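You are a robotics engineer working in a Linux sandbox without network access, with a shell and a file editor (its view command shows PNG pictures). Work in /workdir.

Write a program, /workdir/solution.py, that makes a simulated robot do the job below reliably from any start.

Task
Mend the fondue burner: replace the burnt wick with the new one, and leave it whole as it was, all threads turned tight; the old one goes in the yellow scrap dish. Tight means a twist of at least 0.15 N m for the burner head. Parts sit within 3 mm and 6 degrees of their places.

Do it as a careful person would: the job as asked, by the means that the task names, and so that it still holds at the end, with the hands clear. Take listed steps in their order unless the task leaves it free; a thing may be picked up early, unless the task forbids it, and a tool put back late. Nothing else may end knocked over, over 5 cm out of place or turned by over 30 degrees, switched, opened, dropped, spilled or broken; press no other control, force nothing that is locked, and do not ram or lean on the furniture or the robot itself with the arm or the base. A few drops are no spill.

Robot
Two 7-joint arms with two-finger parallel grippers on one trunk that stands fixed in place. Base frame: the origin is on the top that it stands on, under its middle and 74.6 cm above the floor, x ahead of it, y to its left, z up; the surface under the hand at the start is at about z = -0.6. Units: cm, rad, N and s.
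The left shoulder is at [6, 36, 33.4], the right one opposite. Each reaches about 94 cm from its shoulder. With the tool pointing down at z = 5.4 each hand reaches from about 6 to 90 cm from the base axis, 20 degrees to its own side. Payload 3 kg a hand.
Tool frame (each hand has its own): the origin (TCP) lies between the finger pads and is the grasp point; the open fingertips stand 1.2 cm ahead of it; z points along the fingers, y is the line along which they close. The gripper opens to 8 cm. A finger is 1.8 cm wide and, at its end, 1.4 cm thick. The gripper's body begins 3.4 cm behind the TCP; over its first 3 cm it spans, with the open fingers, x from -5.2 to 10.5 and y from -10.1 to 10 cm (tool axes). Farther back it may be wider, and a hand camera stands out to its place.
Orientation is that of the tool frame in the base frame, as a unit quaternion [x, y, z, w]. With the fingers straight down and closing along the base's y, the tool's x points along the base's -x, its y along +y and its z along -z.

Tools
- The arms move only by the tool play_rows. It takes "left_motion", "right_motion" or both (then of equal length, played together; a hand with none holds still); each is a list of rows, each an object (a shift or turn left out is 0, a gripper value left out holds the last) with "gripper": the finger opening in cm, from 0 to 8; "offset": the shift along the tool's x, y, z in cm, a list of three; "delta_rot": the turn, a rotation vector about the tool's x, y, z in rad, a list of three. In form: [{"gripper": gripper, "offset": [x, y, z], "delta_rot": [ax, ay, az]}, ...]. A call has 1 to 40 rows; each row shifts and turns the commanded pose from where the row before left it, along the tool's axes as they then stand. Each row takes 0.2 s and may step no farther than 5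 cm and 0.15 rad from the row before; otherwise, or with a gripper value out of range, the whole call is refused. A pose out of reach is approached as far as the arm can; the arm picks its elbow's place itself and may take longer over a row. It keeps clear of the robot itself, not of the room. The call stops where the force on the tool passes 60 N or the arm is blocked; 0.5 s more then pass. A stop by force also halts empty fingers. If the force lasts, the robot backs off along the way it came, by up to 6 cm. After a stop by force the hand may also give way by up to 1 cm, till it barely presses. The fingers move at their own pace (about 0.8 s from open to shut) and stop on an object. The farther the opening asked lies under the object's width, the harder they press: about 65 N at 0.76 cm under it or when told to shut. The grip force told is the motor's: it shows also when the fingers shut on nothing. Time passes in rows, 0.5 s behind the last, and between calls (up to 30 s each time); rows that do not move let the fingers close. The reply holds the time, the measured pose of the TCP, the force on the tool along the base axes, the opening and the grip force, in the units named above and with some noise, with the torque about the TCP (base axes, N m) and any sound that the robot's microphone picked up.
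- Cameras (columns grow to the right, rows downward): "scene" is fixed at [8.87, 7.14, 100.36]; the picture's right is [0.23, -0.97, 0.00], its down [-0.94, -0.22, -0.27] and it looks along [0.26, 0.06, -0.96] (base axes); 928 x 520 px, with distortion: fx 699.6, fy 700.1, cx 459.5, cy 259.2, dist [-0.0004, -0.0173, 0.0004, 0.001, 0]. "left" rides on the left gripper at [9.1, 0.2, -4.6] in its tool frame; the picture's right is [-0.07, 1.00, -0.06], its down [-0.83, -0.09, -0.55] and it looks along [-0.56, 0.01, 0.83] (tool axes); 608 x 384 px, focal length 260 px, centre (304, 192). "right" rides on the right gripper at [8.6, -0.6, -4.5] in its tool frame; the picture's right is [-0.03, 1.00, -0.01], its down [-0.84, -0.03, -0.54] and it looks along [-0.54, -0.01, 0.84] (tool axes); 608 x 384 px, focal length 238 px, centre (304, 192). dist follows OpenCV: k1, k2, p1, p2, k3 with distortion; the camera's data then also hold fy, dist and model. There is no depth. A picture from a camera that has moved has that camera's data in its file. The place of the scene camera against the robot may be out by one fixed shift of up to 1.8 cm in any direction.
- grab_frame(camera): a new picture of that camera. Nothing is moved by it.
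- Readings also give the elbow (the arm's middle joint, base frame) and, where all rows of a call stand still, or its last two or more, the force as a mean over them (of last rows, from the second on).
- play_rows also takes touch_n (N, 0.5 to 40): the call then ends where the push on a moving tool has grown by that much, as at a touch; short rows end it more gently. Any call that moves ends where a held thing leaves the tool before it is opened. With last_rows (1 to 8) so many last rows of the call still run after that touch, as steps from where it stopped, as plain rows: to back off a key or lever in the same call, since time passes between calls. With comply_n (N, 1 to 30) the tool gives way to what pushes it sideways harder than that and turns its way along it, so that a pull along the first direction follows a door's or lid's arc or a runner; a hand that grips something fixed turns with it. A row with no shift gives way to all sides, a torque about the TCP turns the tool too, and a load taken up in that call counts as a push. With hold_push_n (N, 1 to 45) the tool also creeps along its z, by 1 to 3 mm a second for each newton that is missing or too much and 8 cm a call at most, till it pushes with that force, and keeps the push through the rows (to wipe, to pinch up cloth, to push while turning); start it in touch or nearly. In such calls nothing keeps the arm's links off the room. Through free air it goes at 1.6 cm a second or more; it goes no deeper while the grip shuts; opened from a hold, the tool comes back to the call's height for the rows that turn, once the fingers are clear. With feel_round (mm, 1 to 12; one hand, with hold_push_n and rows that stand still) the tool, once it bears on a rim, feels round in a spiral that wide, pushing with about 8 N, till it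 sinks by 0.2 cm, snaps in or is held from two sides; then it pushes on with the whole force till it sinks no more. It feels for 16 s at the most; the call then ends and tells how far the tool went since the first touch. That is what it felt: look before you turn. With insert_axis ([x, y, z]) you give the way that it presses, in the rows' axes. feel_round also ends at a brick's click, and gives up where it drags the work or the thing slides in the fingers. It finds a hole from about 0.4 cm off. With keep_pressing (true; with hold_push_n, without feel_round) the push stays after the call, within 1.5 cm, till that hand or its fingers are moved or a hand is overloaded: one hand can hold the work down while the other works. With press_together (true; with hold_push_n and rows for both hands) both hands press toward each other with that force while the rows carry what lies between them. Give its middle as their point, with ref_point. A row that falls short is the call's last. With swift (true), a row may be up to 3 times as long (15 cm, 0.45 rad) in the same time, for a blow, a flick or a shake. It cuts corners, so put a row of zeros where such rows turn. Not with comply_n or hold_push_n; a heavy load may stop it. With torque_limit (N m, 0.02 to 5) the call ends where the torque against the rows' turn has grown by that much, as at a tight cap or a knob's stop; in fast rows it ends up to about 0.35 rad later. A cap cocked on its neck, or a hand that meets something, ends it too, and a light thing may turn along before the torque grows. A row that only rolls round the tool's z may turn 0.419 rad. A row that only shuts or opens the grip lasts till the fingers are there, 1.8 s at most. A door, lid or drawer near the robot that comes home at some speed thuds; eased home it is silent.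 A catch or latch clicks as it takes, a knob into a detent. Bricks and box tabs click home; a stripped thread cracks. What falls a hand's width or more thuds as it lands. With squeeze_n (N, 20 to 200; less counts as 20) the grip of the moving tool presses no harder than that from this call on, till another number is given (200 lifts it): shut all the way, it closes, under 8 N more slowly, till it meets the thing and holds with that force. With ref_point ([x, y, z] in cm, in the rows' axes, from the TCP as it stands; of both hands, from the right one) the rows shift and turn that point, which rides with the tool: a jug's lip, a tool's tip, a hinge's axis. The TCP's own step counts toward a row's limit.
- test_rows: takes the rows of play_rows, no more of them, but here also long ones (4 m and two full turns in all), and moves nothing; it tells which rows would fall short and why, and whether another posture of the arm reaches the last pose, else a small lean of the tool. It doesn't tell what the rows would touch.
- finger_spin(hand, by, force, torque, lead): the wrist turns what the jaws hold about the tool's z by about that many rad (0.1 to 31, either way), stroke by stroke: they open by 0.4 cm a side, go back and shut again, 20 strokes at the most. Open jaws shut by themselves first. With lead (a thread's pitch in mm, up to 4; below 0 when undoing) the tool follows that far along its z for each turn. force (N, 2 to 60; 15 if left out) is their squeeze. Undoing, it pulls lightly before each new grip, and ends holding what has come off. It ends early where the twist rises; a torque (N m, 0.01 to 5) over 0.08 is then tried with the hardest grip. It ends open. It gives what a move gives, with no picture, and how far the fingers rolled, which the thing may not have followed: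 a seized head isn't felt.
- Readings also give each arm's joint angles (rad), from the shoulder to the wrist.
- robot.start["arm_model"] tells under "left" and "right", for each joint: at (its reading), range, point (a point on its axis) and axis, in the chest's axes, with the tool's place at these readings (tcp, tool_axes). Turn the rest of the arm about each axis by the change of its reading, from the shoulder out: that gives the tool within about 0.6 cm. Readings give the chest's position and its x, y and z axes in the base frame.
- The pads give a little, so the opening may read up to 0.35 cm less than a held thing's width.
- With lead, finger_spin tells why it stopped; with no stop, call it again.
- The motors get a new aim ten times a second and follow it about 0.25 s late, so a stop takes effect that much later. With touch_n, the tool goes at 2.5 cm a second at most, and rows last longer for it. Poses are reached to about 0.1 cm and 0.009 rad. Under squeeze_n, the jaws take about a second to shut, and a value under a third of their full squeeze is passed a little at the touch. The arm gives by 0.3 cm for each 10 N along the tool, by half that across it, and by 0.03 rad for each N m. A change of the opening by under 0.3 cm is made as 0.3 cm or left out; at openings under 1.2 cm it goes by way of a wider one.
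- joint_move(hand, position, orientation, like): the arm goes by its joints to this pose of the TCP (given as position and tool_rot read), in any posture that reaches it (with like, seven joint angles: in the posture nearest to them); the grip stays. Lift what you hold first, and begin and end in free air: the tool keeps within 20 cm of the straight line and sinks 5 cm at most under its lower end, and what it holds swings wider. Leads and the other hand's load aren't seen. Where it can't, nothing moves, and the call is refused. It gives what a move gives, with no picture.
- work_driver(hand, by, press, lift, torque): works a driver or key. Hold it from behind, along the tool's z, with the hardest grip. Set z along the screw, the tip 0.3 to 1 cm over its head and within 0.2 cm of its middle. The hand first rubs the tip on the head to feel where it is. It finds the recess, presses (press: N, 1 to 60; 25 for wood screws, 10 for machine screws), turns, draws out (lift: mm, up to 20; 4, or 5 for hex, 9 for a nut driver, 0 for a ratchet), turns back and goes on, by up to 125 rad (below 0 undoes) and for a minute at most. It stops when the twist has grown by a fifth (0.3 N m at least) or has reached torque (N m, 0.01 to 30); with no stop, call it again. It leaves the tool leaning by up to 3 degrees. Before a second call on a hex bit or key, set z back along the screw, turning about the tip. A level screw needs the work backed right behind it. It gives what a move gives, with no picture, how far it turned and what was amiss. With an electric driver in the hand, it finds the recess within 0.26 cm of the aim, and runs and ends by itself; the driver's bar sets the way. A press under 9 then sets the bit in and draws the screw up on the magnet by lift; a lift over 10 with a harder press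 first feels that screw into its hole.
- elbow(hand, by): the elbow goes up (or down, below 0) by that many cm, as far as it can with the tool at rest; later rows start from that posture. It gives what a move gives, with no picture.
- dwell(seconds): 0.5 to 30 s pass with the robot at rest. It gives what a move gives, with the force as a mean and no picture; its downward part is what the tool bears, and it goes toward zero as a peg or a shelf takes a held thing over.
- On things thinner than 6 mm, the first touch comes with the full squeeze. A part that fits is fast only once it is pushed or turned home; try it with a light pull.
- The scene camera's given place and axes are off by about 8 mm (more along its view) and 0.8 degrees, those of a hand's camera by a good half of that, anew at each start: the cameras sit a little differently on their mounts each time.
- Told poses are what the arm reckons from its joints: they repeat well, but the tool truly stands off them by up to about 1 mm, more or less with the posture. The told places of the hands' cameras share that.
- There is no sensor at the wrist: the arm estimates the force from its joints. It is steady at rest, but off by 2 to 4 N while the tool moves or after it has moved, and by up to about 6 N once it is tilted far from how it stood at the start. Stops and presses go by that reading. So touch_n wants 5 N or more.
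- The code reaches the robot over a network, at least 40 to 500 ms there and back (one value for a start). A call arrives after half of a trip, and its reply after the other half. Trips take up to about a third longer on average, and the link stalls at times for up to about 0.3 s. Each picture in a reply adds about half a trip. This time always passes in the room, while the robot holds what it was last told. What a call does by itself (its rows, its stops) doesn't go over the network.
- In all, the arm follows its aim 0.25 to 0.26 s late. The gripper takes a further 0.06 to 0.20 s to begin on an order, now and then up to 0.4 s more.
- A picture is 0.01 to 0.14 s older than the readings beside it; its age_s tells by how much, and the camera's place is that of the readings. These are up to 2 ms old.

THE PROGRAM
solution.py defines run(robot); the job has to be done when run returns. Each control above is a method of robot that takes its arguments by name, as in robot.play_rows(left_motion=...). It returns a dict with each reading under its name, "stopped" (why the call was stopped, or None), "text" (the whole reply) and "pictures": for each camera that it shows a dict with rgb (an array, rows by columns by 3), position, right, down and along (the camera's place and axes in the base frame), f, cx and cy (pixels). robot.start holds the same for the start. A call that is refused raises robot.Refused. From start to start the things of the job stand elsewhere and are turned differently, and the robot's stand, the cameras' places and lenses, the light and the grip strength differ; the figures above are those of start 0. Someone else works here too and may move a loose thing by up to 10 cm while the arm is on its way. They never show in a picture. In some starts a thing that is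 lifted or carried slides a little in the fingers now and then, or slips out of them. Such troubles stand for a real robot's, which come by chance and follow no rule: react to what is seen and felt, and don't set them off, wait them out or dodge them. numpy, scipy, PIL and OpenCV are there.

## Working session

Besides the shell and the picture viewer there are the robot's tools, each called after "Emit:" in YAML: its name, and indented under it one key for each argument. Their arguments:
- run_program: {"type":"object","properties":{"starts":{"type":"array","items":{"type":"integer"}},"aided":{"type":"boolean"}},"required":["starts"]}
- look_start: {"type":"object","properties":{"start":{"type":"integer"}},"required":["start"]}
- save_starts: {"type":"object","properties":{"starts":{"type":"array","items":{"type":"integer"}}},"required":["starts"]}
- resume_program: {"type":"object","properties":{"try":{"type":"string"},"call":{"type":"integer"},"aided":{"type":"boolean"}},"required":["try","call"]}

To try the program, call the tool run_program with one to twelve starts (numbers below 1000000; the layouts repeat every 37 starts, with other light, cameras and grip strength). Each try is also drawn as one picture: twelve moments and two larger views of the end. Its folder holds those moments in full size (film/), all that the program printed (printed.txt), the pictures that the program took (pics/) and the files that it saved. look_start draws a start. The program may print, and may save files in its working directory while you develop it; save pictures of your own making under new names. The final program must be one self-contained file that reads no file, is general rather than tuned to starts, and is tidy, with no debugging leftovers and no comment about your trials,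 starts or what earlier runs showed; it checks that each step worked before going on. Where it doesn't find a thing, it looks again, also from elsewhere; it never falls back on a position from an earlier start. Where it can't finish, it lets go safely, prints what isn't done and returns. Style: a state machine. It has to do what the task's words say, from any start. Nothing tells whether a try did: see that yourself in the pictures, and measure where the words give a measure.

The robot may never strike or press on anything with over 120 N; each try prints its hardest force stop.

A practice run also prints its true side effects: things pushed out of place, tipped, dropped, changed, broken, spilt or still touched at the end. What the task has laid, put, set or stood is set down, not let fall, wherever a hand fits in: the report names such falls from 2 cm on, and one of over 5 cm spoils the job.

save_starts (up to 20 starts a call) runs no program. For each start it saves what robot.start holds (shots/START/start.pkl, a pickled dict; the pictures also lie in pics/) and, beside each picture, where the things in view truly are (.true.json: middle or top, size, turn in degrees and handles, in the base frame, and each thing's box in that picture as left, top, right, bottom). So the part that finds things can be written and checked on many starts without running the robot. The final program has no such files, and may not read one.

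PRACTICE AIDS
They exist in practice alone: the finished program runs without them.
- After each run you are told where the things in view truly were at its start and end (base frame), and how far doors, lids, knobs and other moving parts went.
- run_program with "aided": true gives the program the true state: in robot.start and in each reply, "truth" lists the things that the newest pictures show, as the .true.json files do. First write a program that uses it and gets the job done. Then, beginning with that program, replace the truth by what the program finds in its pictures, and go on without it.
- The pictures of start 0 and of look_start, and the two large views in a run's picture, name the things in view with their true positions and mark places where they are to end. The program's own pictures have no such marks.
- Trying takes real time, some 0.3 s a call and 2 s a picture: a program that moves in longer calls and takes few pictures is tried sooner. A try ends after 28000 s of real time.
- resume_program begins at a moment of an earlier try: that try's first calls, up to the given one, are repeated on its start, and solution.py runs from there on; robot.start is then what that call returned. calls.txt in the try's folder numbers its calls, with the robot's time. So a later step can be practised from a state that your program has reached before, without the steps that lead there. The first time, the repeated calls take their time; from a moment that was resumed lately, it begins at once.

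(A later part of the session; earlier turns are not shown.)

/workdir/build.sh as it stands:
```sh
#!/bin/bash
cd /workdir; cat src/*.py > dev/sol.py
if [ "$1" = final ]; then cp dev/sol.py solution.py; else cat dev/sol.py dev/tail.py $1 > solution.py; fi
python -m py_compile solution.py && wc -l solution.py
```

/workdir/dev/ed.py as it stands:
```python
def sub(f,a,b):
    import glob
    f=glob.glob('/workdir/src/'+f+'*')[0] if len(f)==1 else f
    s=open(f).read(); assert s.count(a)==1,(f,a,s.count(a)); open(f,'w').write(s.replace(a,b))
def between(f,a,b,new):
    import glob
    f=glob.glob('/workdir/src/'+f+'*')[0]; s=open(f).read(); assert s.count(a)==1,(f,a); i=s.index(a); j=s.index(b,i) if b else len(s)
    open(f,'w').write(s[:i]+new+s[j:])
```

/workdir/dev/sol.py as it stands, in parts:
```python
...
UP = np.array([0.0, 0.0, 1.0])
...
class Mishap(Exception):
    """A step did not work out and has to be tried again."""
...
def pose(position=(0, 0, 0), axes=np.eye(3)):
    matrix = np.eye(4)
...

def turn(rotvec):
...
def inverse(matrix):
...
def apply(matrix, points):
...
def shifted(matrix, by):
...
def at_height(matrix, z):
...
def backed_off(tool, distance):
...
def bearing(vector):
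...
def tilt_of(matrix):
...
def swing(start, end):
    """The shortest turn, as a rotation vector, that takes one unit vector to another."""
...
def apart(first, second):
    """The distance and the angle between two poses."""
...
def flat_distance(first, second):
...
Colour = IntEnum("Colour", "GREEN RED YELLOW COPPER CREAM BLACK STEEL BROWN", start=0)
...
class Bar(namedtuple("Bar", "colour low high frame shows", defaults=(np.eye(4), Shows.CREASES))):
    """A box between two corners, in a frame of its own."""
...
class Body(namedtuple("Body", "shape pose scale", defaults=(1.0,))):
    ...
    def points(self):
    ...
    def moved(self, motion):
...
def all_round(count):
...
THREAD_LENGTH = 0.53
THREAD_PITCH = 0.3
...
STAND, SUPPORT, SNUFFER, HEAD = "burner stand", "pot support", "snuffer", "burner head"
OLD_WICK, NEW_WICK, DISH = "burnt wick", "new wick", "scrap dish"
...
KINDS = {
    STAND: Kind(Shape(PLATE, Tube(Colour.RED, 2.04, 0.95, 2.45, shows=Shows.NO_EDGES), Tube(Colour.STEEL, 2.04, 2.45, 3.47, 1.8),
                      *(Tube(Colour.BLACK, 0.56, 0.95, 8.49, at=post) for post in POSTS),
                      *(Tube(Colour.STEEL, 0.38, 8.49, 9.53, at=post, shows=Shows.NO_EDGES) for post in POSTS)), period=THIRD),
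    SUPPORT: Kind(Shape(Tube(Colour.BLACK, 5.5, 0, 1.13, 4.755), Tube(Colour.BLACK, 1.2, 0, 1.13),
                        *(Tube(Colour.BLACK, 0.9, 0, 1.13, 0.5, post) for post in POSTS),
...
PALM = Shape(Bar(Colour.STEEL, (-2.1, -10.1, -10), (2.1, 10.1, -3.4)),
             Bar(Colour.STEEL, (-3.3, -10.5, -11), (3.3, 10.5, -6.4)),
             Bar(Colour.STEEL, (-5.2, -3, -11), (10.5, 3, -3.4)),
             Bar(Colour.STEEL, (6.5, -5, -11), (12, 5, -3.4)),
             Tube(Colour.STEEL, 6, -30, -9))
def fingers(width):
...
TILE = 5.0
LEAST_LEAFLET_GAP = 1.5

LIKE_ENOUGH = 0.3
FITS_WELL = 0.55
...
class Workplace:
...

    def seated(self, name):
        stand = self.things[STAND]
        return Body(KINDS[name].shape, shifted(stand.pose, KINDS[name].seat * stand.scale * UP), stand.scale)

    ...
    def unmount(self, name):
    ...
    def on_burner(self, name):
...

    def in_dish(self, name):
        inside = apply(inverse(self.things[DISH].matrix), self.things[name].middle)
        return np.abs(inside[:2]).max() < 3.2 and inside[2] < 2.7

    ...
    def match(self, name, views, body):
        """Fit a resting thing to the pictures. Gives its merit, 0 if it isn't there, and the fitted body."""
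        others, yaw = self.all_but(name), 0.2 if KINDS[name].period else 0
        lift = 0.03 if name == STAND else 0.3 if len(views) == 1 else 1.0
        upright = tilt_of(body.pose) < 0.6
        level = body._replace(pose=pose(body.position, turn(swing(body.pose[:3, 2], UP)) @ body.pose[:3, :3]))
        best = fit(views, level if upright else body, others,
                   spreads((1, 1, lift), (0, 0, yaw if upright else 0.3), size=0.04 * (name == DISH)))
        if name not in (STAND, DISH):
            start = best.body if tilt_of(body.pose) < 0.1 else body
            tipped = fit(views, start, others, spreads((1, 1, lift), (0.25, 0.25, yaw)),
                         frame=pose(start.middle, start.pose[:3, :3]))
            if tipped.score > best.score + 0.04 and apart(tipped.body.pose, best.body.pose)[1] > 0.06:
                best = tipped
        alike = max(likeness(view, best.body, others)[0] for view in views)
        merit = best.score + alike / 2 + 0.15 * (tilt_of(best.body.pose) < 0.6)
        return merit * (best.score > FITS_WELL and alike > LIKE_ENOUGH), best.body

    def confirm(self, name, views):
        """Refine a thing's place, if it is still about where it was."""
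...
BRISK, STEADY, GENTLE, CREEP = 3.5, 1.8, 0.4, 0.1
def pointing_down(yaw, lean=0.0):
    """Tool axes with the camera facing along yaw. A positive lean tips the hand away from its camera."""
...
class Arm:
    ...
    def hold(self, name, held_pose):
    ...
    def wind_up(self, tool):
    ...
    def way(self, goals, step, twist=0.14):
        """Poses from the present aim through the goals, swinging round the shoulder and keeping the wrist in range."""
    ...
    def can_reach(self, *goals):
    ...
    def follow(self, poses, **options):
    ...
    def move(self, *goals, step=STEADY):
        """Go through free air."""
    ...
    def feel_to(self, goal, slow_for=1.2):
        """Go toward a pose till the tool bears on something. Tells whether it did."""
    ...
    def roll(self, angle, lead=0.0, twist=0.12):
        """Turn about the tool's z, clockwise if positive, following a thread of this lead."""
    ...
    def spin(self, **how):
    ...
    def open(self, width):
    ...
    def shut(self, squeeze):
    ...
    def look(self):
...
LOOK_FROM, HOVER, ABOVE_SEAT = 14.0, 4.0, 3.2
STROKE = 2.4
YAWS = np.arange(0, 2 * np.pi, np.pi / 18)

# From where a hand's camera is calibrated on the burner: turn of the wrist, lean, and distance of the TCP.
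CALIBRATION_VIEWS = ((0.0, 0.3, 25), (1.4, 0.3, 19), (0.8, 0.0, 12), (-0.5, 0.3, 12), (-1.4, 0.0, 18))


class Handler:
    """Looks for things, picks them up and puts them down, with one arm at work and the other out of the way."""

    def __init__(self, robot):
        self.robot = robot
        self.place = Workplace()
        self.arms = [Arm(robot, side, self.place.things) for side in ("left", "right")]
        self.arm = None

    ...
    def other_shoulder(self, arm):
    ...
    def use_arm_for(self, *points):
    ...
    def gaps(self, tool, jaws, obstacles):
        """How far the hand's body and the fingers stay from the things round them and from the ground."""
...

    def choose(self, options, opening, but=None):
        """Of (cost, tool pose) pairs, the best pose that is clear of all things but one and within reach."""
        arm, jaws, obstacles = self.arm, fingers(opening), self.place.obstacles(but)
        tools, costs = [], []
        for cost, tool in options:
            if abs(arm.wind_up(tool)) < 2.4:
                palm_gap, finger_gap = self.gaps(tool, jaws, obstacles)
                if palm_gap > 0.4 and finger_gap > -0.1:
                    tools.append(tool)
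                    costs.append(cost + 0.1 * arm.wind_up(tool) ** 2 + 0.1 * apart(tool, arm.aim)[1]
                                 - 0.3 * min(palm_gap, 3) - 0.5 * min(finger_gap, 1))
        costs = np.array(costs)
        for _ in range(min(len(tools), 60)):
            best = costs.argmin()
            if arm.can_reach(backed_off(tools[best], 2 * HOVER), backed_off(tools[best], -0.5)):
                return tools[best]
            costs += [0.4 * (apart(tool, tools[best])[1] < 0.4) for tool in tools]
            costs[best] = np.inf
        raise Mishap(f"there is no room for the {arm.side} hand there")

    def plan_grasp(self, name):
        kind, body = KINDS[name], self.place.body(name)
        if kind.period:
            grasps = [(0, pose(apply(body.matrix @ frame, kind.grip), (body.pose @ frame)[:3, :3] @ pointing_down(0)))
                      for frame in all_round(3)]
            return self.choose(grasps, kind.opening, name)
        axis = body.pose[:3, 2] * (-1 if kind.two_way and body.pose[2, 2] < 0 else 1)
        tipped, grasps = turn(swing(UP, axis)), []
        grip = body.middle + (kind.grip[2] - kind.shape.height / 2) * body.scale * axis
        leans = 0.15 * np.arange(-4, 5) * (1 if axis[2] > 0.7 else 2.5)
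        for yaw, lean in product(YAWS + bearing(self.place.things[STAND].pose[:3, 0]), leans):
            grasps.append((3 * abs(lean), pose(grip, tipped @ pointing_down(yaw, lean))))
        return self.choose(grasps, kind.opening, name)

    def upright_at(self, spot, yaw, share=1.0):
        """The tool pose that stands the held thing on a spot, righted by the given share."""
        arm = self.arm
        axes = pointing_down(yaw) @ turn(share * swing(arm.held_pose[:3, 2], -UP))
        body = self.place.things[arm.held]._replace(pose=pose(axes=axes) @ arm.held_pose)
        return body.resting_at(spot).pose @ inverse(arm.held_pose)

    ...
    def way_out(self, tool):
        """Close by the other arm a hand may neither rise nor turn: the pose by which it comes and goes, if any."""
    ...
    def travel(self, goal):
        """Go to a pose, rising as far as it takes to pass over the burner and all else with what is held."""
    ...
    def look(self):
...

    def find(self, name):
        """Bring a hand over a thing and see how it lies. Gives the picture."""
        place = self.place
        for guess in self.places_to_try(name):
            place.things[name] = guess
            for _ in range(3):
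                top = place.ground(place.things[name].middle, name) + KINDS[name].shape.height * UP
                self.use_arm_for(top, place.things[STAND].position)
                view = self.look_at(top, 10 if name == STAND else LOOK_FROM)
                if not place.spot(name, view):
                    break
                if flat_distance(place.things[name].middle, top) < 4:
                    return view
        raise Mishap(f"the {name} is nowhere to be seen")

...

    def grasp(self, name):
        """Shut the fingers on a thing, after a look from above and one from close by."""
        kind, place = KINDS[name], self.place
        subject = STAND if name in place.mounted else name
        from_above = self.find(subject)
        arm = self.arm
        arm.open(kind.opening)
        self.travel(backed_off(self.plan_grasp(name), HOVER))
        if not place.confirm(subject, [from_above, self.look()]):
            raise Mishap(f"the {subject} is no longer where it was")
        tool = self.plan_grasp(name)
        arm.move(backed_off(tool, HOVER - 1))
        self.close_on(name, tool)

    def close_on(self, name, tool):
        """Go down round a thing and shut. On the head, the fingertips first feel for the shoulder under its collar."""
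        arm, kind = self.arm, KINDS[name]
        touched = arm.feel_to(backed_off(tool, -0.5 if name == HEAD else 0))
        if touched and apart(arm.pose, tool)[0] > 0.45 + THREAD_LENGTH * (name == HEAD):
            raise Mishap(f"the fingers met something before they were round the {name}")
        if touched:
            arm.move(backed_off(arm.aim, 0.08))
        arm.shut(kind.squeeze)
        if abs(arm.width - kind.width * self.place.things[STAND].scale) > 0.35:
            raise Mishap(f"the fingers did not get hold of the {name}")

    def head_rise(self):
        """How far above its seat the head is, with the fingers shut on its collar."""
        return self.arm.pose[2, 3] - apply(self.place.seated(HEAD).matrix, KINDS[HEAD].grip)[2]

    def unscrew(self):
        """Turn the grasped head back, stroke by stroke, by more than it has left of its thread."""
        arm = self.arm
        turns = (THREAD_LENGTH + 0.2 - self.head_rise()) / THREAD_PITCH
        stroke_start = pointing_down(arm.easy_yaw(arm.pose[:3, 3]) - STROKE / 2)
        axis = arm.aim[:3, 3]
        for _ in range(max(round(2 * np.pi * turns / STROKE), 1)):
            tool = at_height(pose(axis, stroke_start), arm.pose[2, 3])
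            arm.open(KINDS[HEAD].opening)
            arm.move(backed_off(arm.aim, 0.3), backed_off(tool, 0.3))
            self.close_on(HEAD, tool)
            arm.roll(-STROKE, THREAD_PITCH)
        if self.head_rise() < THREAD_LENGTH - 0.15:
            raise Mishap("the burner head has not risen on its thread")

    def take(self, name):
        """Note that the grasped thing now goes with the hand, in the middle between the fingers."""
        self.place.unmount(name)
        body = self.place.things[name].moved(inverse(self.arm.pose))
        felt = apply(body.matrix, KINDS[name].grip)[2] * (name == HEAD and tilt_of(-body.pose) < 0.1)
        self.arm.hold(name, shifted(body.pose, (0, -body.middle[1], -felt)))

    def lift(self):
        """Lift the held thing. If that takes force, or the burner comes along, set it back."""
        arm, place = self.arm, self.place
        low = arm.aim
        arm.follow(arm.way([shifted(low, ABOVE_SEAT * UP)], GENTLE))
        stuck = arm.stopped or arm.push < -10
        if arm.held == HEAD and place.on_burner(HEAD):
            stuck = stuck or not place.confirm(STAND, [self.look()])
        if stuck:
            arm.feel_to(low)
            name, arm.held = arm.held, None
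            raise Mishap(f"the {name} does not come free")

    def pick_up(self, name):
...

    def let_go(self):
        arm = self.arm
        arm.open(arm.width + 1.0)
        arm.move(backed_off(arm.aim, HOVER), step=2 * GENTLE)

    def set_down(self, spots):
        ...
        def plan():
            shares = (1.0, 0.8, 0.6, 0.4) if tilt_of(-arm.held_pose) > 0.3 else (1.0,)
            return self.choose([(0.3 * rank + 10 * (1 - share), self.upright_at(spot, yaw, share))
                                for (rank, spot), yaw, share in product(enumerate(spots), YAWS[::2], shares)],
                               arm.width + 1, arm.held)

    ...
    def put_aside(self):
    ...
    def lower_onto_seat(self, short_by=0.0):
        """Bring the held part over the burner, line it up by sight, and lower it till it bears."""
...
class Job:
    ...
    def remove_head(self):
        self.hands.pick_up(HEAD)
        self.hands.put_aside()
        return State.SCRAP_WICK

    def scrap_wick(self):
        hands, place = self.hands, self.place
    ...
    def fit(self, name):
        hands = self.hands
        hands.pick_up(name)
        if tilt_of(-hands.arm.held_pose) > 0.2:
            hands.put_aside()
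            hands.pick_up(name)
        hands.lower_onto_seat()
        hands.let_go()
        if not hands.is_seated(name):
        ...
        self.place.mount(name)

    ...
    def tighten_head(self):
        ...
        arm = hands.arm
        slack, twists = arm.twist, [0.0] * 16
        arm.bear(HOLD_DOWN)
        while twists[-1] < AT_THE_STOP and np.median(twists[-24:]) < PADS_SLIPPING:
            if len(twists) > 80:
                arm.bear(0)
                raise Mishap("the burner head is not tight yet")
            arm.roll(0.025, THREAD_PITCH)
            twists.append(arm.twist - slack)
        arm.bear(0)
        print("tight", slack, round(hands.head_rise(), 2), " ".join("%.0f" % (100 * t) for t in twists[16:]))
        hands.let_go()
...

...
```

View /workdir/runs/023_start0/film.png

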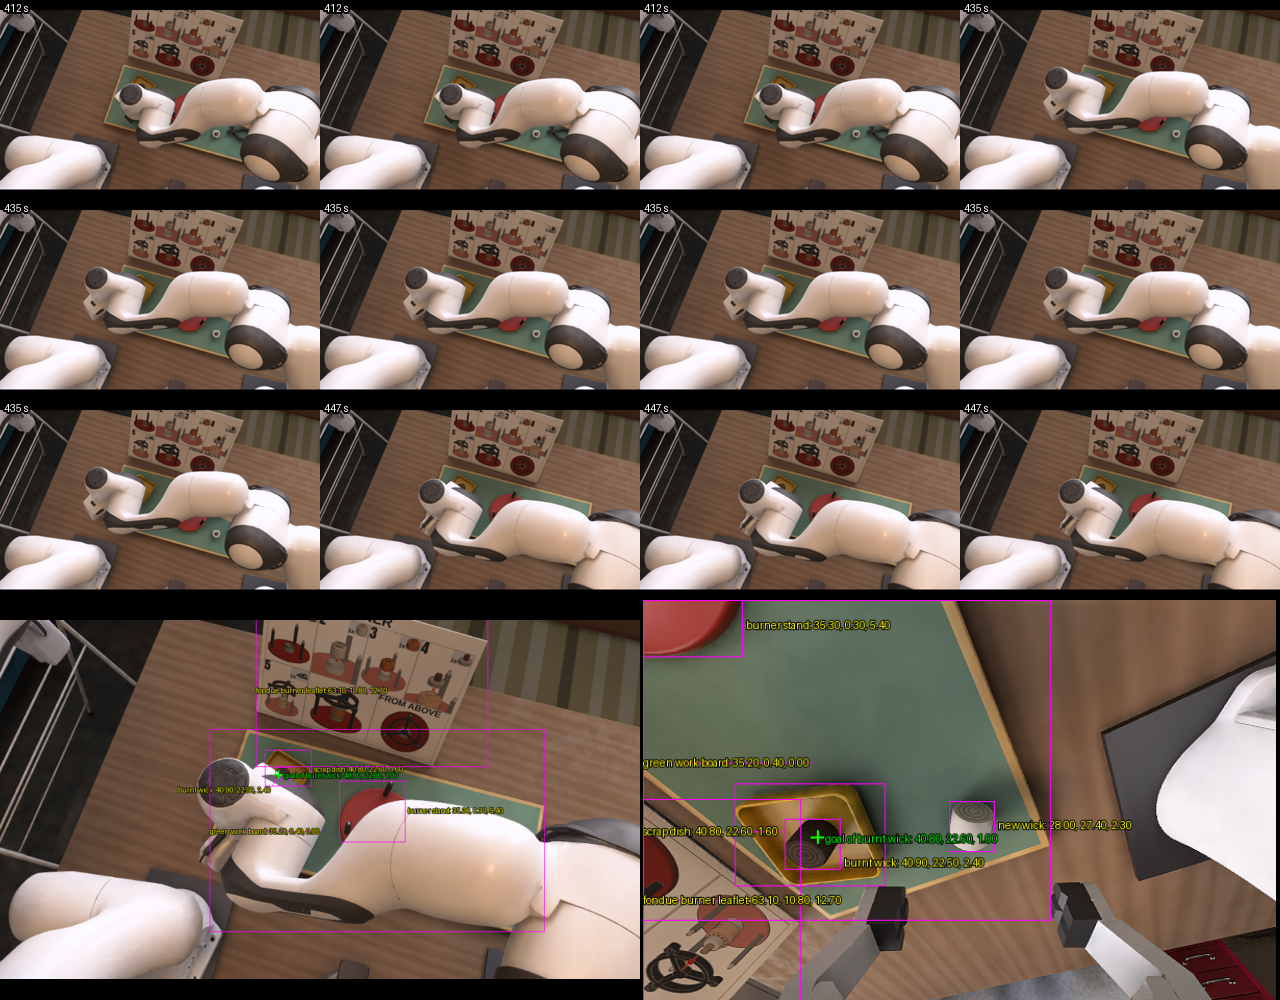

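```bash
cd /workdir && cp -r src dev/src_v1 && python - <<'E'
import sys; sys.path.insert(0,'dev')
from ed import *
sub('b',"Bar(Colour.STEEL, (6.5, -5, -11), (12, 5, -3.4)),","Bar(Colour.STEEL, (6.5, -5, -11), (10.5, 5, -3.4)),\n             Bar(Colour.STEEL, (6.5, -5, -11), (12, 5, -5.5)),")

# workplace
sub('d','''    def in_dish(self, name):''','''    def has_tumbled(self, name):
        upward = self.body(name).pose[2, 2]
        return not KINDS[name].period and (abs(upward) if KINDS[name].two_way else upward) < np.cos(TOPPLES_AT)

    def goal(self, name):
        return self.things[DISH if name == OLD_WICK else STAND].position

    def in_dish(self, name):''')
sub('d',"LEAST_LEAFLET_GAP = 1.5\n","LEAST_LEAFLET_GAP = 1.5\nTOPPLES_AT = 0.7\n")
sub('d',"upright = tilt_of(body.pose) < 0.6","upright = tilt_of(body.pose) < TOPPLES_AT")
sub('d',"(tilt_of(best.body.pose) < 0.6)","(tilt_of(best.body.pose) < TOPPLES_AT)")

# handling
sub('f','''YAWS = np.arange(0, 2 * np.pi, np.pi / 18)
''','''YAWS = np.arange(0, 2 * np.pi, np.pi / 18)
LEANS = np.arange(-0.6, 0.85, 0.12)

# The axis of a held thing, in the tool frame, that is easiest to stand upright: the camera's side leans least far.
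HANDIEST_AXIS = turn([0, -0.2, 0]) @ -UP
''')
between('f','    def choose(self','    def upright_at','''    def choose(self, options, opening, but=None):
        """Of (cost, tool pose) pairs, the best pose that is clear of all things but one and within reach."""
        arm, jaws, obstacles = self.arm, fingers(opening), self.place.obstacles(but)
        tools, costs = [], []
        for cost, tool in options:
            if abs(arm.wind_up(tool)) < 2.7 and tilt_of(-tool) < 0.95:
                palm_gap, finger_gap = self.gaps(tool, jaws, obstacles)
                arm_gap = flat_distance(apply(tool, PALM.points), self.other_shoulder(arm)).min()
                if palm_gap > 0.3 and finger_gap > -0.1:
                    tools.append(tool)
                    costs.append(cost + 0.1 * arm.wind_up(tool) ** 2 + 0.1 * apart(tool, arm.aim)[1]
                                 - 0.3 * min(palm_gap, 3) - 0.5 * min(finger_gap, 1) - 0.7 * min(arm_gap, 11))
        costs = np.array(costs)
        for _ in range(min(len(tools), 50)):
            best = costs.argmin()
            if self.can_get_to(tools[best]):
                return tools[best]
            costs += [0.4 * (apart(tool, tools[best])[1] < 0.3) for tool in tools]
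            costs[best] = np.inf
        raise Mishap(f"there is no room for the {arm.side} hand there")

    def can_get_to(self, tool):
        hover = backed_off(tool, HOVER)
        approach = self.way_out(hover) or [backed_off(hover, HOVER)]
        return self.arm.can_reach(*self.way_out(self.arm.aim), *approach, hover, backed_off(tool, -0.5))

    def opening_for(self, name):
        return 2 * KINDS[name].shape.radius + 2 if self.place.has_tumbled(name) else KINDS[name].opening

    def plan_grasp(self, name):
        kind, body = KINDS[name], self.place.body(name)
        grasps = grasps_by_spokes if kind.period else grasps_lying if self.place.has_tumbled(name) else grasps_standing
        return self.choose(grasps(kind, body), self.opening_for(name), name)

''')
sub('f','''class Handler:''','''def grasps_by_spokes(kind, body):
    return [(0, pose(apply(body.matrix @ frame, kind.grip), (body.pose @ frame)[:3, :3] @ pointing_down(0)))
            for frame in all_round(3)]


def grasps_standing(kind, body):
    """Take a round thing by its top, best from straight above."""
    axis = body.pose[:3, 2] * np.sign(body.pose[2, 2])
    grip = body.middle + (kind.grip[2] - kind.shape.height / 2) * body.scale * axis
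    return [(4 * abs(lean), pose(grip, turn(swing(UP, axis)) @ pointing_down(yaw, lean)))
            for yaw, lean in product(YAWS + bearing(body.pose[:3, 0]), LEANS)]


def grasps_lying(kind, body):
    """Take a tumbled thing across its widest part, leaning so that it can be righted; failing that, by its ends."""
    widest = max(kind.shape.solids, key=lambda solid: solid.radius)
    grasps = []
    for quarter, skew, lean in product(range(4), (0, -0.15, 0.15, -0.3, 0.3), LEANS):
        axes = pointing_down(bearing(body.pose[:3, 2]) + quarter * np.pi / 2 + skew, lean)
        grip = body.middle if quarter % 2 else apply(body.matrix, (widest.low + widest.high) / 2 * UP)
        handiness = body.pose[:3, 2] @ axes @ HANDIEST_AXIS
        handiness = abs(handiness) if kind.two_way else handiness
        cost = 4 * abs(skew) + abs(lean) + 3 * (quarter % 2) - 7 * min(handiness, 0.5)
        grasps.append((cost, backed_off(pose(grip, axes), 0.4)))
    return grasps


class Handler:''')
sub('f','''    def find(self, name):
        """Bring a hand over a thing and see how it lies. Gives the picture."""
        place = self.place
''','''    def find(self, name):
        """Bring a hand over a thing, or over the burner that it is part of, and see how it lies. Gives the picture."""
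        place, goal = self.place, self.place.goal(name)
        name = place.whole_of(name)
''')
sub('f',"self.use_arm_for(top, place.things[STAND].position)","self.use_arm_for(top, goal)")
sub('d','''    def seated(self, name):''','''    def whole_of(self, name):
        return STAND if name in self.mounted else name

    def seated(self, name):''')
between('f','    def grasp(self','    def head_rise','''    def grasp(self, name):
        """Shut the fingers on a thing, after a look from above and one from close by."""
        from_above = self.find(name)
        arm, place = self.arm, self.place
        arm.open(self.opening_for(name))
        self.travel(backed_off(self.plan_grasp(name), HOVER))
        if not place.confirm(place.whole_of(name), [from_above, self.look()]):
            raise Mishap(f"the {name} is no longer where it was")
        tool = self.plan_grasp(name)
        self.travel(backed_off(tool, HOVER))
        self.close_on(name, tool)

    def close_on(self, name, tool):
        """Go down round a thing and shut. On the head, the fingertips first feel for the shoulder under its collar."""
        arm, kind, body = self.arm, KINDS[name], self.place.body(name)
        tumbled = self.place.has_tumbled(name)
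        by_collar = name == HEAD and not tumbled
        touched = arm.feel_to(backed_off(tool, -0.5 * by_collar))
        if apart(arm.pose, tool)[0] > 0.45 + THREAD_LENGTH * by_collar:
            raise Mishap(f"the fingers met something before they were round the {name}")
        if touched:
            arm.move(backed_off(arm.aim, 0.08))
        arm.shut(kind.squeeze)
        if abs(arm.width - (np.ptp(self.as_held(name).points[:, 1]) if tumbled else kind.width * body.scale)) > 0.35:
            raise Mishap(f"the fingers did not get hold of the {name}")

''')
between('f','    def take(self','    def lift','''    def as_held(self, name):
        """A grasped thing in the tool frame. The flat pads have centred it and squared it up."""
        body = self.place.body(name).moved(inverse(self.arm.pose))
        axis = body.pose[:3, 2]
        square = axis * ((0, 1, 0) if abs(axis[1]) > 0.7 else (1, 0, 1))
        turned = turn(swing(axis, square / np.linalg.norm(square)))
        if KINDS[name].two_way and square @ HANDIEST_AXIS < 0:
            turned = turn([0, np.pi, 0]) @ turned
        return body.moved(pose(body.middle * (1, 0, 1), turned) @ pose(-body.middle))

    def take(self, name):
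        """Note that the grasped thing now goes with the hand. The head's depth in it has been felt."""
        self.place.unmount(name)
        body = self.as_held(name)
        felt = apply(body.matrix, KINDS[name].grip)[2] * (name == HEAD and tilt_of(-body.pose) < 0.1)
        self.arm.hold(name, shifted(body.pose, -felt * UP))

''')
sub('f','''        arm.follow(arm.way([shifted(low, ABOVE_SEAT * UP)], GENTLE))
''','''        high = shifted(low, ABOVE_SEAT * UP) if place.on_burner(arm.held) else backed_off(low, HOVER)
        arm.follow(arm.way([high], GENTLE))
''')
sub('f','''    def let_go(self):''','''    def pick_up_upright(self, name):
        """A thing that can only be taken aslant is first stood in the open and taken anew."""
        for _ in range(4):
            self.pick_up(name)
            if tilt_of(-self.arm.held_pose) < 0.1:
                return
            self.put_aside()
        raise Mishap(f"the {name} can't be taken upright")

    def let_go(self):''')
sub('f',"shares = (1.0, 0.8, 0.6, 0.4) if tilt_of(-arm.held_pose) > 0.3 else (1.0,)","shares = np.linspace(1, 0, int(tilt_of(-arm.held_pose) / 0.15) + 1)")

sub('g','''        hands.pick_up(name)
        if tilt_of(-hands.arm.held_pose) > 0.2:
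            hands.put_aside()
            hands.pick_up(name)
''','''        hands.pick_up_upright(name)
''')
sub('g','''        hands.pick_up(HEAD)
        hands.lower_onto_seat(short_by=THREAD_LENGTH)
        hands.arm.held = None
        hands.arm.spin(by=20, force=40, lead=10 * THREAD_PITCH, torque=0.08)
''','''        hands.pick_up_upright(HEAD)
        hands.lower_onto_seat(short_by=THREAD_LENGTH)
        hands.run_down()
''')
sub('f','''    def as_held(self''','''    def run_down(self):
        """Spin the head, which stands on its thread, down till it begins to bind. The hand has to be on its axis."""
        arm, head = self.arm, self.place.things[HEAD]
        tool = pose(apply(head.matrix, KINDS[HEAD].grip), pointing_down(bearing(-arm.pose[:3, 0])))
        off_by, leaning = apart(tool, arm.pose)
        arm.held = None
        if off_by > 0.15 or leaning > 0.04:
            self.shift_grip(tool)
        arm.spin(by=20, force=40, lead=10 * THREAD_PITCH, torque=0.08)

    def as_held(self''')
sub('f','''            tool = at_height(pose(axis, stroke_start), arm.pose[2, 3])
            arm.open(KINDS[HEAD].opening)
            arm.move(backed_off(arm.aim, 0.3), backed_off(tool, 0.3))
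            self.close_on(HEAD, tool)
''','''            self.shift_grip(at_height(pose(axis, stroke_start), arm.pose[2, 3]))
''')
sub('f','''    def unscrew(self):''','''    def shift_grip(self, tool):
        arm = self.arm
        arm.open(KINDS[HEAD].opening)
        arm.move(backed_off(arm.aim, 0.3), backed_off(tool, 0.3))
        self.close_on(HEAD, tool)

    def unscrew(self):''')
sub('g',"[0.0] * 16","[0.0] * 32")
sub('g',"twists[-24:]","twists[-48:]")
sub('g',"len(twists) > 80","len(twists) > 160")
sub('g',"arm.roll(0.025, THREAD_PITCH)","arm.roll(0.012, THREAD_PITCH)")
sub('g','''print("tight", slack, round(hands.head_rise(), 2), " ".join("%.0f" % (100 * t) for t in twists[16:]))''','''print("tight", len(twists) - 32, round(hands.head_rise(), 2), " ".join("%.0f" % (100 * t) for t in twists[-6:]))''')
E
./build.sh
```

```text
1579 solution.py
```

Emit:
run_program:
  starts: [17,19,4,33,10]
  aided: true

```text
start 17: the program ran to its end; ended at 501 s after 668 calls; force stops 0; side effects: none; picture: runs/024_start17/film.png
truly, at the start (base frame, cm): new wick middle [11.7, 23.9, 1.0], turned -154.0 degrees; snuffer middle [31.0, 9.1, 7.6], turned -82.0 degrees; pot support middle [32.2, 9.3, 10.0], turned -82.0 degrees; burner head middle [31.0, 9.1, 5.1], turned -82.0 degrees; yellow scrap dish top [29.2, 27.0, 1.1], turned -172.0 degrees; fondue burner leaflet middle [57.9, 17.5, 12.8], turned -79.0 degrees; burner stand middle [31.0, 9.1, 5.6], turned -82.0 degrees; green work board middle [31.0, 9.1, 0.1], turned -82.0 degrees; scrap dish middle [29.2, 27.0, 1.7], turned 8.0 degrees
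truly, at the end (base frame, cm): new wick middle [11.7, 23.9, 1.0], turned -154.0 degrees; snuffer middle [36.8, -3.4, 2.1], turned -151.0 degrees; pot support middle [31.2, -13.4, 1.3], turned -90.0 degrees; burner head middle [23.5, -2.2, 2.6], turned 10.0 degrees; burnt wick middle [29.3, 27.1, 2.5], turned -90.0 degrees; yellow scrap dish top [29.2, 27.0, 1.1], turned -172.0 degrees
Trying to put the new wick in: there is no room for the right hand there.
Trying to put the new wick in: there is no room for the right hand there.
Trying to put the new wick in: there is no room for the right hand there.
Trying to put the new wick in: there is no room for the right hand there.
Trying to put the new wick in: there is no room for the right hand there.
Trying to put the new wick in: there is no room for the right hand there.
Trying to put the new wick in: there is no room for the right hand there.
Trying to put the new wick in: there is no room for the right hand there.
Not done: put the new wick in; screw the burner head on; tighten the burner head; put the snuffer back; put the pot support back; take the hands away.
calls 669 cpu 42

start 19: the program ran to its end; ended at 811 s after 371 calls; force stops 0; side effects: none; picture: runs/024_start19/film.png
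truly, at the start (base frame, cm): new wick middle [56.1, -22.6, 1.8], turned 36.0 degrees; snuffer middle [37.9, -20.7, 7.2], turned 149.0 degrees; pot support middle [37.4, -21.7, 9.5], turned 149.0 degrees; burner head middle [37.9, -20.7, 4.8], turned 149.0 degrees; yellow scrap dish top [58.8, -34.7, 0.8], turned 144.0 degrees; fondue burner leaflet middle [33.8, -50.2, 12.5], turned 149.0 degrees; burner stand middle [37.9, -20.7, 5.2], turned 149.0 degrees; green work board middle [37.9, -20.7, -0.2], turned 149.0 degrees; scrap dish middle [58.8, -34.7, 1.5], turned -36.0 degrees
truly, at the end (base frame, cm): snuffer middle [38.0, -20.9, 7.2], turned 149.0 degrees; pot support middle [37.5, -21.8, 9.5], turned 149.0 degrees; burner head middle [38.0, -20.8, 4.8], turned 70.0 degrees; burnt wick middle [58.9, -34.7, 2.2], turned 133.0 degrees; yellow scrap dish top [58.8, -34.7, 0.8], turned 144.0 degrees; fondue burner leaflet middle [33.9, -50.1, 12.5], turned 149.0 degrees
tight 22 0.03 9 20 20 23 37 59
The new wick is in, the burner is whole with its head tight, and the burnt wick is in the dish.
calls 372 cpu 48

start 4: the program ran to its end; ended at 965 s after 544 calls; force stops 0; side effects: none; picture: runs/024_start4/film.png
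truly, at the start (base frame, cm): new wick middle [13.3, 18.3, 1.2], turned -35.0 degrees; snuffer middle [29.1, 1.8, 7.3], turned -89.0 degrees; pot support middle [30.2, 1.9, 9.7], turned -89.0 degrees; burner head middle [29.1, 1.8, 4.8], turned -89.0 degrees; yellow scrap dish top [30.2, 26.7, 0.7], turned 6.0 degrees; fondue burner leaflet middle [58.3, 10.9, 12.4], turned -89.0 degrees; scrap dish middle [30.2, 26.7, 1.4], turned -174.0 degrees
truly, at the end (base frame, cm): snuffer middle [29.3, 2.0, 7.3], turned -102.0 degrees; pot support middle [30.4, 1.7, 9.7], turned -101.0 degrees; burner head middle [29.2, 2.0, 4.8], turned -82.0 degrees; burnt wick middle [30.3, 26.8, 2.2], turned -73.0 degrees; yellow scrap dish top [30.2, 26.7, 0.7], turned 6.0 degrees
Trying to lift off the pot support: the pot support slipped out of the fingers.
Trying to put the new wick in: the new wick is no longer where it was.
Trying to put the new wick in: the new wick is no longer where it was.
Trying to put the new wick in: the new wick is no longer where it was.
tight 108 0.07 7 7 10 14 40 56
The new wick is in, the burner is whole with its head tight, and the burnt wick is in the dish.
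calls 545 cpu 63

start 33: the program ran to its end; ended at 813 s after 494 calls; force stops 0; side effects: none; picture: runs/024_start33/film.png
truly, at the start (base frame, cm): new wick middle [12.5, 23.4, 0.5], turned -143.0 degrees; snuffer middle [24.6, 4.6, 6.9], turned -103.0 degrees; pot support middle [25.6, 4.4, 9.2], turned -103.0 degrees; burner head middle [24.6, 4.6, 4.5], turned -103.0 degrees; yellow scrap dish top [31.2, 27.7, 0.7], turned -99.0 degrees; fondue burner leaflet middle [53.1, 7.1, 12.4], turned -98.0 degrees; burner stand middle [24.6, 4.6, 4.9], turned -103.0 degrees; green work board middle [24.6, 4.6, -0.3], turned -103.0 degrees; scrap dish middle [31.2, 27.7, 1.3], turned 81.0 degrees
truly, at the end (base frame, cm): snuffer middle [24.6, 4.8, 6.9], turned -105.0 degrees; pot support middle [25.7, 4.5, 9.2], turned -106.0 degrees; burner head middle [24.7, 4.8, 4.5], turned -135.0 degrees; burnt wick middle [31.3, 27.7, 2.1], turned 30.0 degrees; yellow scrap dish top [31.2, 27.7, 0.7], turned -99.0 degrees
Trying to unscrew the burner head: the burner head does not come free.
Trying to put the new wick in: the right hand did not get to where it was sent: stopped in row 3 (right hand): the arm was blocked (arm near the robot's body); the commanded pose is now the measured one.
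tight 27 0.14 16 9 8 29 50 71
The new wick is in, the burner is whole with its head tight, and the burnt wick is in the dish.
calls 495 cpu 50

start 10: the program ran to its end; ended at 704 s after 449 calls; force stops 0; side effects: none; picture: runs/024_start10/film.png
truly, at the start (base frame, cm): new wick middle [16.6, 25.3, 2.5], turned 141.0 degrees; snuffer middle [23.1, 5.6, 7.8], turned -98.0 degrees; pot support middle [24.2, 5.5, 10.0], turned -98.0 degrees; burner head middle [23.1, 5.6, 5.4], turned -98.0 degrees; yellow scrap dish top [30.1, 29.1, 1.5], turned -96.0 degrees; fondue burner leaflet middle [52.9, 15.6, 13.2], turned -101.0 degrees; burner stand middle [23.1, 5.6, 5.8], turned -98.0 degrees; green work board middle [23.1, 5.6, 0.5], turned -98.0 degrees; scrap dish middle [30.1, 29.1, 2.1], turned 84.0 degrees
truly, at the end (base frame, cm): snuffer middle [23.1, 5.7, 7.8], turned -109.0 degrees; pot support middle [24.2, 5.5, 10.0], turned -98.0 degrees; burner head middle [23.1, 5.7, 5.4], turned 26.0 degrees; burnt wick middle [30.2, 29.1, 2.9], turned -90.0 degrees; yellow scrap dish top [30.1, 29.1, 1.5], turned -96.0 degrees
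Trying to put the new wick in: the new wick does not sit right.
tight 29 0.08 10 10 11 32 49 88
The new wick is in, the burner is whole with its head tight, and the burnt wick is in the dish.
calls 450 cpu 50
```

```bash
cd /workdir && python dev/replay.py 024_start17 -m 190,330 -c 190,290 | cut -c1-210 | awk '/ test /{n++; if(n%8)next} {print}' | head -50
```

```text
191 t347 r move<travel<grasp<pick_up [30.93, 9.33, 9.57] F [0.3, -1.8, -0.2] Tz -0.03 w 4.8 j3,7 2.508 -1.501  
192 t349 r feel_to<close_on<grasp<pick_up [30.94, 9.32, 6.8] F [-0.3, -0.1, 1.3] Tz 0.06 w 4.8 j3,7 2.536 -1.58  
193 t352 r feel_to<close_on<grasp<pick_up [30.91, 9.28, 5.59] F [-0.6, -0.3, 0.4] Tz 0.07 w 4.8 j3,7 2.519 -1.635  
194 t354 r shut<close_on<grasp<pick_up<scrap_wick [30.92, 9.28, 5.59] F [-0.7, -0.2, 0.6] Tz 0.07 w 3.39 j3,7 2.519 -1.634  
195 t356 r lift<pick_up<scrap_wick [30.95, 9.27, 8.82] F [-1.6, -0.7, -3.5] Tz -0.1 w 3.39 j3,7 2.431 -1.578  
198 t360 r move<travel<put_in_dish<scrap_wick [29.11, 26.94, 12.4] F [0.3, 0.8, -0.3] Tz -0.15 w 3.39 j3,7 2.463 -1.215  
199 grab right look<look<put_in_dish<scrap_wick
   199 match scrap dish 1 merit 1.30 edge 0.74 like [0.89] err [ 0.11 -0.04  0.23] tilt 0/0 yaw -1.2
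   199 match scrap dish 1 merit 1.30 edge 0.76 like [0.89] err [ 0.03  0.09 -0.04] tilt 0/0 yaw -1.2
   199 match scrap dish 1 merit 1.30 edge 0.68 like [0.92] err [ 0.07  0.07 -0.03] tilt 0/0 yaw -2.0
   199 match scrap dish 1 merit 1.33 edge 0.70 like [0.92] err [ 0.05  0.09 -0.03] tilt 0/0 yaw -0.7
   199 match scrap dish 1 merit 1.26 edge 0.67 like [0.88] err [ 0.07  0.05 -0.03] tilt 0/0 yaw -2.2
   199 match scrap dish 1 merit 1.24 edge 0.71 like [0.69] err [-0.07  0.15 -0.1 ] tilt 0/0 yaw 3.3
   199 match scrap dish 1 merit 0.00 edge 0.29 like [0.4] err [-0.87 -0.91 -0.14] tilt 0/0 yaw 25.5
   199 match scrap dish 1 merit 1.19 edge 0.72 like [0.7] err [-0.    0.18 -0.1 ] tilt 0/0 yaw -4.5
   199 match scrap dish 1 merit 0.00 edge 0.20 like [0.43] err [-0.88 -0.83 -0.09] tilt 0/0 yaw 44.8
202 t364 r move<travel<set_down<put_in_dish [29.24, 27.07, 7.23] F [0.4, 1.1, 0.0] Tz -0.06 w 3.39 j3,7 2.51 -1.248  
203 grab right look<look<set_down<put_in_dish<scrap_wick
   203 hold burnt wick edge 1.00 was err [ 0.03  0.08 -0.14] tilt 0/0 now err [ 0.04  0.07 -0.16] tilt 0/0
206 t366 r move<travel<set_down<put_in_dish [29.19, 27.09, 7.28] F [-0.8, -0.8, 0.7] Tz -0.07 w 3.39 j3,7 2.506 -1.248  
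207 t368 r feel_to<set_down<put_in_dish<scrap_wic [29.28, 27.06, 5.0] F [-1.2, 1.5, -0.5] Tz -0.09 w 3.39 j3,7 2.494 -1.279  
208 t371 r feel_to<set_down<put_in_dish<scrap_wic [29.24, 27.14, 3.99] F [-0.2, 1.3, -1.6] Tz 0.03 w 3.39 j3,7 2.503 -1.283 row 14 (right hand): TOUCH 
209 t373 r open<let_go<set_down<put_in_dish<scrap [29.25, 27.15, 3.99] F [-0.1, 1.3, -1.6] Tz 0.02 w 4.38 j3,7 2.503 -1.283  
210 t375 r move<let_go<set_down<put_in_dish [29.23, 27.13, 8.01] F [-0.1, 2.4, -1.7] Tz 0.03 w 4.38 j3,7 2.454 -1.269  
211 t376 r raise_elbow<use<use_arm_for<find<scrap [29.23, 27.15, 8.02] F [-1.1, 1.9, -2.1] Tz 0.01 w 4.38 j3,7 2.841 -1.049  ['right hand out of reach, approached as far as the arm can: row 1']
214 t378 r move<travel<look_at<find [29.29, 27.1, 17.98] F [-1.4, 0.0, -2.0] Tz -0.05 w 4.38 j3,7 2.529 -1.145  
215 grab right look<look<look_at<find<scrap_wick
   215 match burnt wick 1 merit 1.61 edge 1.00 like [0.93] err [-0.04  0.12 -0.12] tilt 0/0
216 t380 r raise_elbow<use<use_arm_for<find<grasp [29.3, 27.11, 17.98] F [-1.7, -0.4, -1.0] Tz -0.11 w 4.38 j3,7 2.625 -1.101  ['right hand out of reach, approached as far as the arm can: row 1']
219 t388 r move<travel<look_at<find [12.86, 17.44, 14.6] F [-2.2, -2.1, -1.8] Tz -0.01 w 4.38 j3,7 0.625 -3.288  
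220 grab right look<look<look_at<find<grasp<pick_up
   220 match new wick 1 merit 1.60 edge 1.00 like [0.89] err [-0.02  0.1   0.06] tilt 0/0
221 t390 r open<grasp<pick_up<pick_up_upright<fit [12.87, 17.44, 14.61] F [-2.3, -2.1, -1.7] Tz -0.01 w 4.78 j3,7 0.625 -3.288  
228 test right right hand would fall short: row 10, 11 (row 10: the arm would meet the other arm; short by 2.9 cm and 0.0 rad; no clear posture reaches the last pose from here; it does 
236 test right right hand would fall short: row 12 (row 12: the arm would meet the robot's body; short by 3.4 cm and 0.0 rad; no clear posture reaches the last pose from here; it does w
244 test right right hand would fall short: row 5, 6 (row 5: the arm would meet the robot's body; short by 3.1 cm and 0.0 rad; no clear posture reaches the last pose from here)
252 test right right hand would fall short: row 11, 12 (row 11: the arm would meet the robot's body; short by 5.4 cm and 0.0 rad; no clear posture reaches the last pose from here)
260 test right right hand would fall short: row 10 (row 10: the arm would meet the robot's body; short by 2.7 cm and 0.0 rad; no clear posture reaches the last pose from here; it does w
268 test right right hand would fall short: row 6, 7 (row 6: the arm would meet the robot's body; short by 7.4 cm and 0.0 rad; no clear posture reaches the last pose from here)
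   >>> 271 Trying to put the new wick in: there is no room for the right hand there.
272 t400 r move<back_away<safely [12.76, 17.48, 18.61] F [-0.5, 0.0, -1.2] Tz 0.07 w 4.78 j3,7 0.981 -3.285  
273 t400 r raise_elbow<use<use_arm_for<find<grasp [12.76, 17.48, 18.6] F [-0.6, 0.0, -1.2] Tz 0.06 w 4.78 j3,7 0.981 -3.285  ['right hand out of reach, approached as far as the arm can: row 1']
276 t402 r move<travel<look_at<find [12.85, 17.32, 14.72] F [-0.9, -1.4, -1.5] Tz 0.01 w 4.78 j3,7 0.634 -3.248  
277 grab right look<look<look_at<find<grasp<pick_up
   277 match new wick 1 merit 1.61 edge 1.00 like [0.92] err [-0.03  0.13  0.08] tilt 0/0
282 test right right hand would fall short: row 10 (row 10: the arm would meet the robot's body; short by 4.6 cm and 0.0 rad; no clear posture reaches the last pose from here; it does w
290 test right right hand would fall short: row 10, 11 (row 10: the arm would meet the robot's body; short by 0.6 cm and 0.0 rad; no clear posture reaches the last pose from here; it do
   >>> 327 Trying to put the new wick in: there is no room for the right hand there.
   >>> 383 Trying to put the new wick in: there is no room for the right hand there.
   >>> 439 Trying to put the new wick in: there is no room for the right hand there.
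```

```bash
cd /workdir && for s in 4 33 10; do echo == $s; python dev/replay.py 024_start$s -m 0,999 > /tmp/r$s.txt; grep -B3 -A1 ">>>.*Trying" /tmp/r$s.txt | cut -c1-170; done
```

```text
== 4
   42 calib left [ 0.41  0.58 -0.04  0.07 -0.35  0.86 -0.17] scale 1.033 err [ 0.08  0.1  -0.04] tilt 0/0 yaw -0.2 z 0.29 half [14.25 33.85]
   45 match burner stand 1 merit 1.56 edge 0.95 like [0.93] err [ 0.08  0.1  -0.04] tilt 0/0 yaw -0.3
   49 match burner stand 2 merit 1.55 edge 0.93 like [0.94 0.94] err [ 0.08  0.06 -0.05] tilt 0/0 yaw -0.3
   >>> 55 Trying to lift off the pot support: the pot support slipped out of the fingers.
   59 match pot support 1 merit 0.00 edge 0.11 like [0.13] err [ 0.51 -0.14  3.42] tilt 0/0 yaw 1.5
--
   229 match new wick 1 merit 0.00 edge 0.24 like [0.32] err [-11.62 -16.73  -0.8 ] tilt 0/27
   229 match new wick 1 merit 0.00 edge 0.00 like [0.] err [ 15.88 -16.57   2.51] tilt 0/27
   234 match new wick 2 merit 0.00 edge 0.45 like [0.62 0.66] err [ 0.21 -0.   -0.04] tilt 0/27
   >>> 234 Trying to put the new wick in: the new wick is no longer where it was.
   239 match new wick 1 merit 1.30 edge 0.95 like [0.43] err [ 0.28 -0.29 -0.07] tilt 18/27
--
   239 match new wick 1 merit 0.94 edge 0.68 like [0.42] err [-0.11  0.25 -0.71] tilt 87/27
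   239 match new wick 1 merit 0.00 edge 0.00 like [0.] err [ 15.88 -16.57   2.51] tilt 0/27
   243 match new wick 2 merit 0.00 edge 0.50 like [0.43 0.67] err [ 0.27  0.01 -0.18] tilt 33/27
   >>> 243 Trying to put the new wick in: the new wick is no longer where it was.
   248 match new wick 1 merit 1.27 edge 0.90 like [0.42] err [ 0.39 -0.32  0.1 ] tilt 20/27
--
   274 match new wick 1 merit 1.00 edge 0.51 like [0.56] err [ 8.29 -7.63  3.03] tilt 0/0
   274 match new wick 1 merit 1.21 edge 0.67 like [0.68] err [ 9.11 -7.81  1.93] tilt 13/0
   278 match new wick 2 merit 0.00 edge 0.09 like [0.88 0.01] err [-4.15 -6.66  0.09] tilt 0/0
   >>> 278 Trying to put the new wick in: the new wick is no longer where it was.
   282 match new wick 1 merit 0.00 edge 0.14 like [0.03] err [-5.76 -7.1   0.16] tilt 0/0
== 33
   116 match burner stand 1 merit 1.54 edge 0.92 like [0.93] err [ 0.03 -0.    0.07] tilt 0/0 yaw -0.3
   120 match burner stand 2 merit 1.53 edge 0.91 like [0.94 0.93] err [ 0.01 -0.02  0.1 ] tilt 0/0 yaw -0.1
   170 match burner stand 1 merit 0.00 edge 0.48 like [0.7] err [-0.03  0.09  0.09] tilt 0/0 yaw -38.4
   >>> 172 Trying to unscrew the burner head: the burner head does not come free.
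   177 match burner head 1 merit 1.49 edge 0.86 like [0.97] err [ 0.09 -0.06 -0.2 ] tilt 0/0
--
   268 match new wick 1 merit 1.59 edge 1.00 like [0.87] err [ 0.09 -0.08  0.13] tilt 0/0
   288 match new wick 2 merit 1.48 edge 0.90 like [0.86 0.66] err [ 0.11 -0.09  0.11] tilt 0/0
   313 hold new wick edge 0.93 was err [-0.   -0.05  0.1 ] tilt 0/0 now err [-0.   -0.07  0.12] tilt 1/0
   >>> 320 Trying to put the new wick in: the right hand did not get to where it was sent: stopped in row 3 (right hand): the arm was blocked (arm near the robot's body);
   325 match new wick 1 merit 1.56 edge 0.99 like [0.85] err [ 0.02  0.14 -0.26] tilt 8/0
== 10
   269 match burner stand 1 merit 1.38 edge 0.77 like [0.92] err [ 0.05 -0.11 -0.05] tilt 0/0 yaw 0.3
   278 match burner stand 2 merit 1.43 edge 0.80 like [0.93 0.96] err [ 0.06 -0.12 -0.05] tilt 0/0 yaw 0.3
   278 match new wick 2 merit 1.34 edge 0.72 like [0.86 0.86] err [ 0.06 -0.03  0.01] tilt 8/0
   >>> 278 Trying to put the new wick in: the new wick does not sit right.
   283 match new wick 1 merit 1.46 edge 0.88 like [0.88] err [ 0.11 -0.14  0.22] tilt 0/0
```

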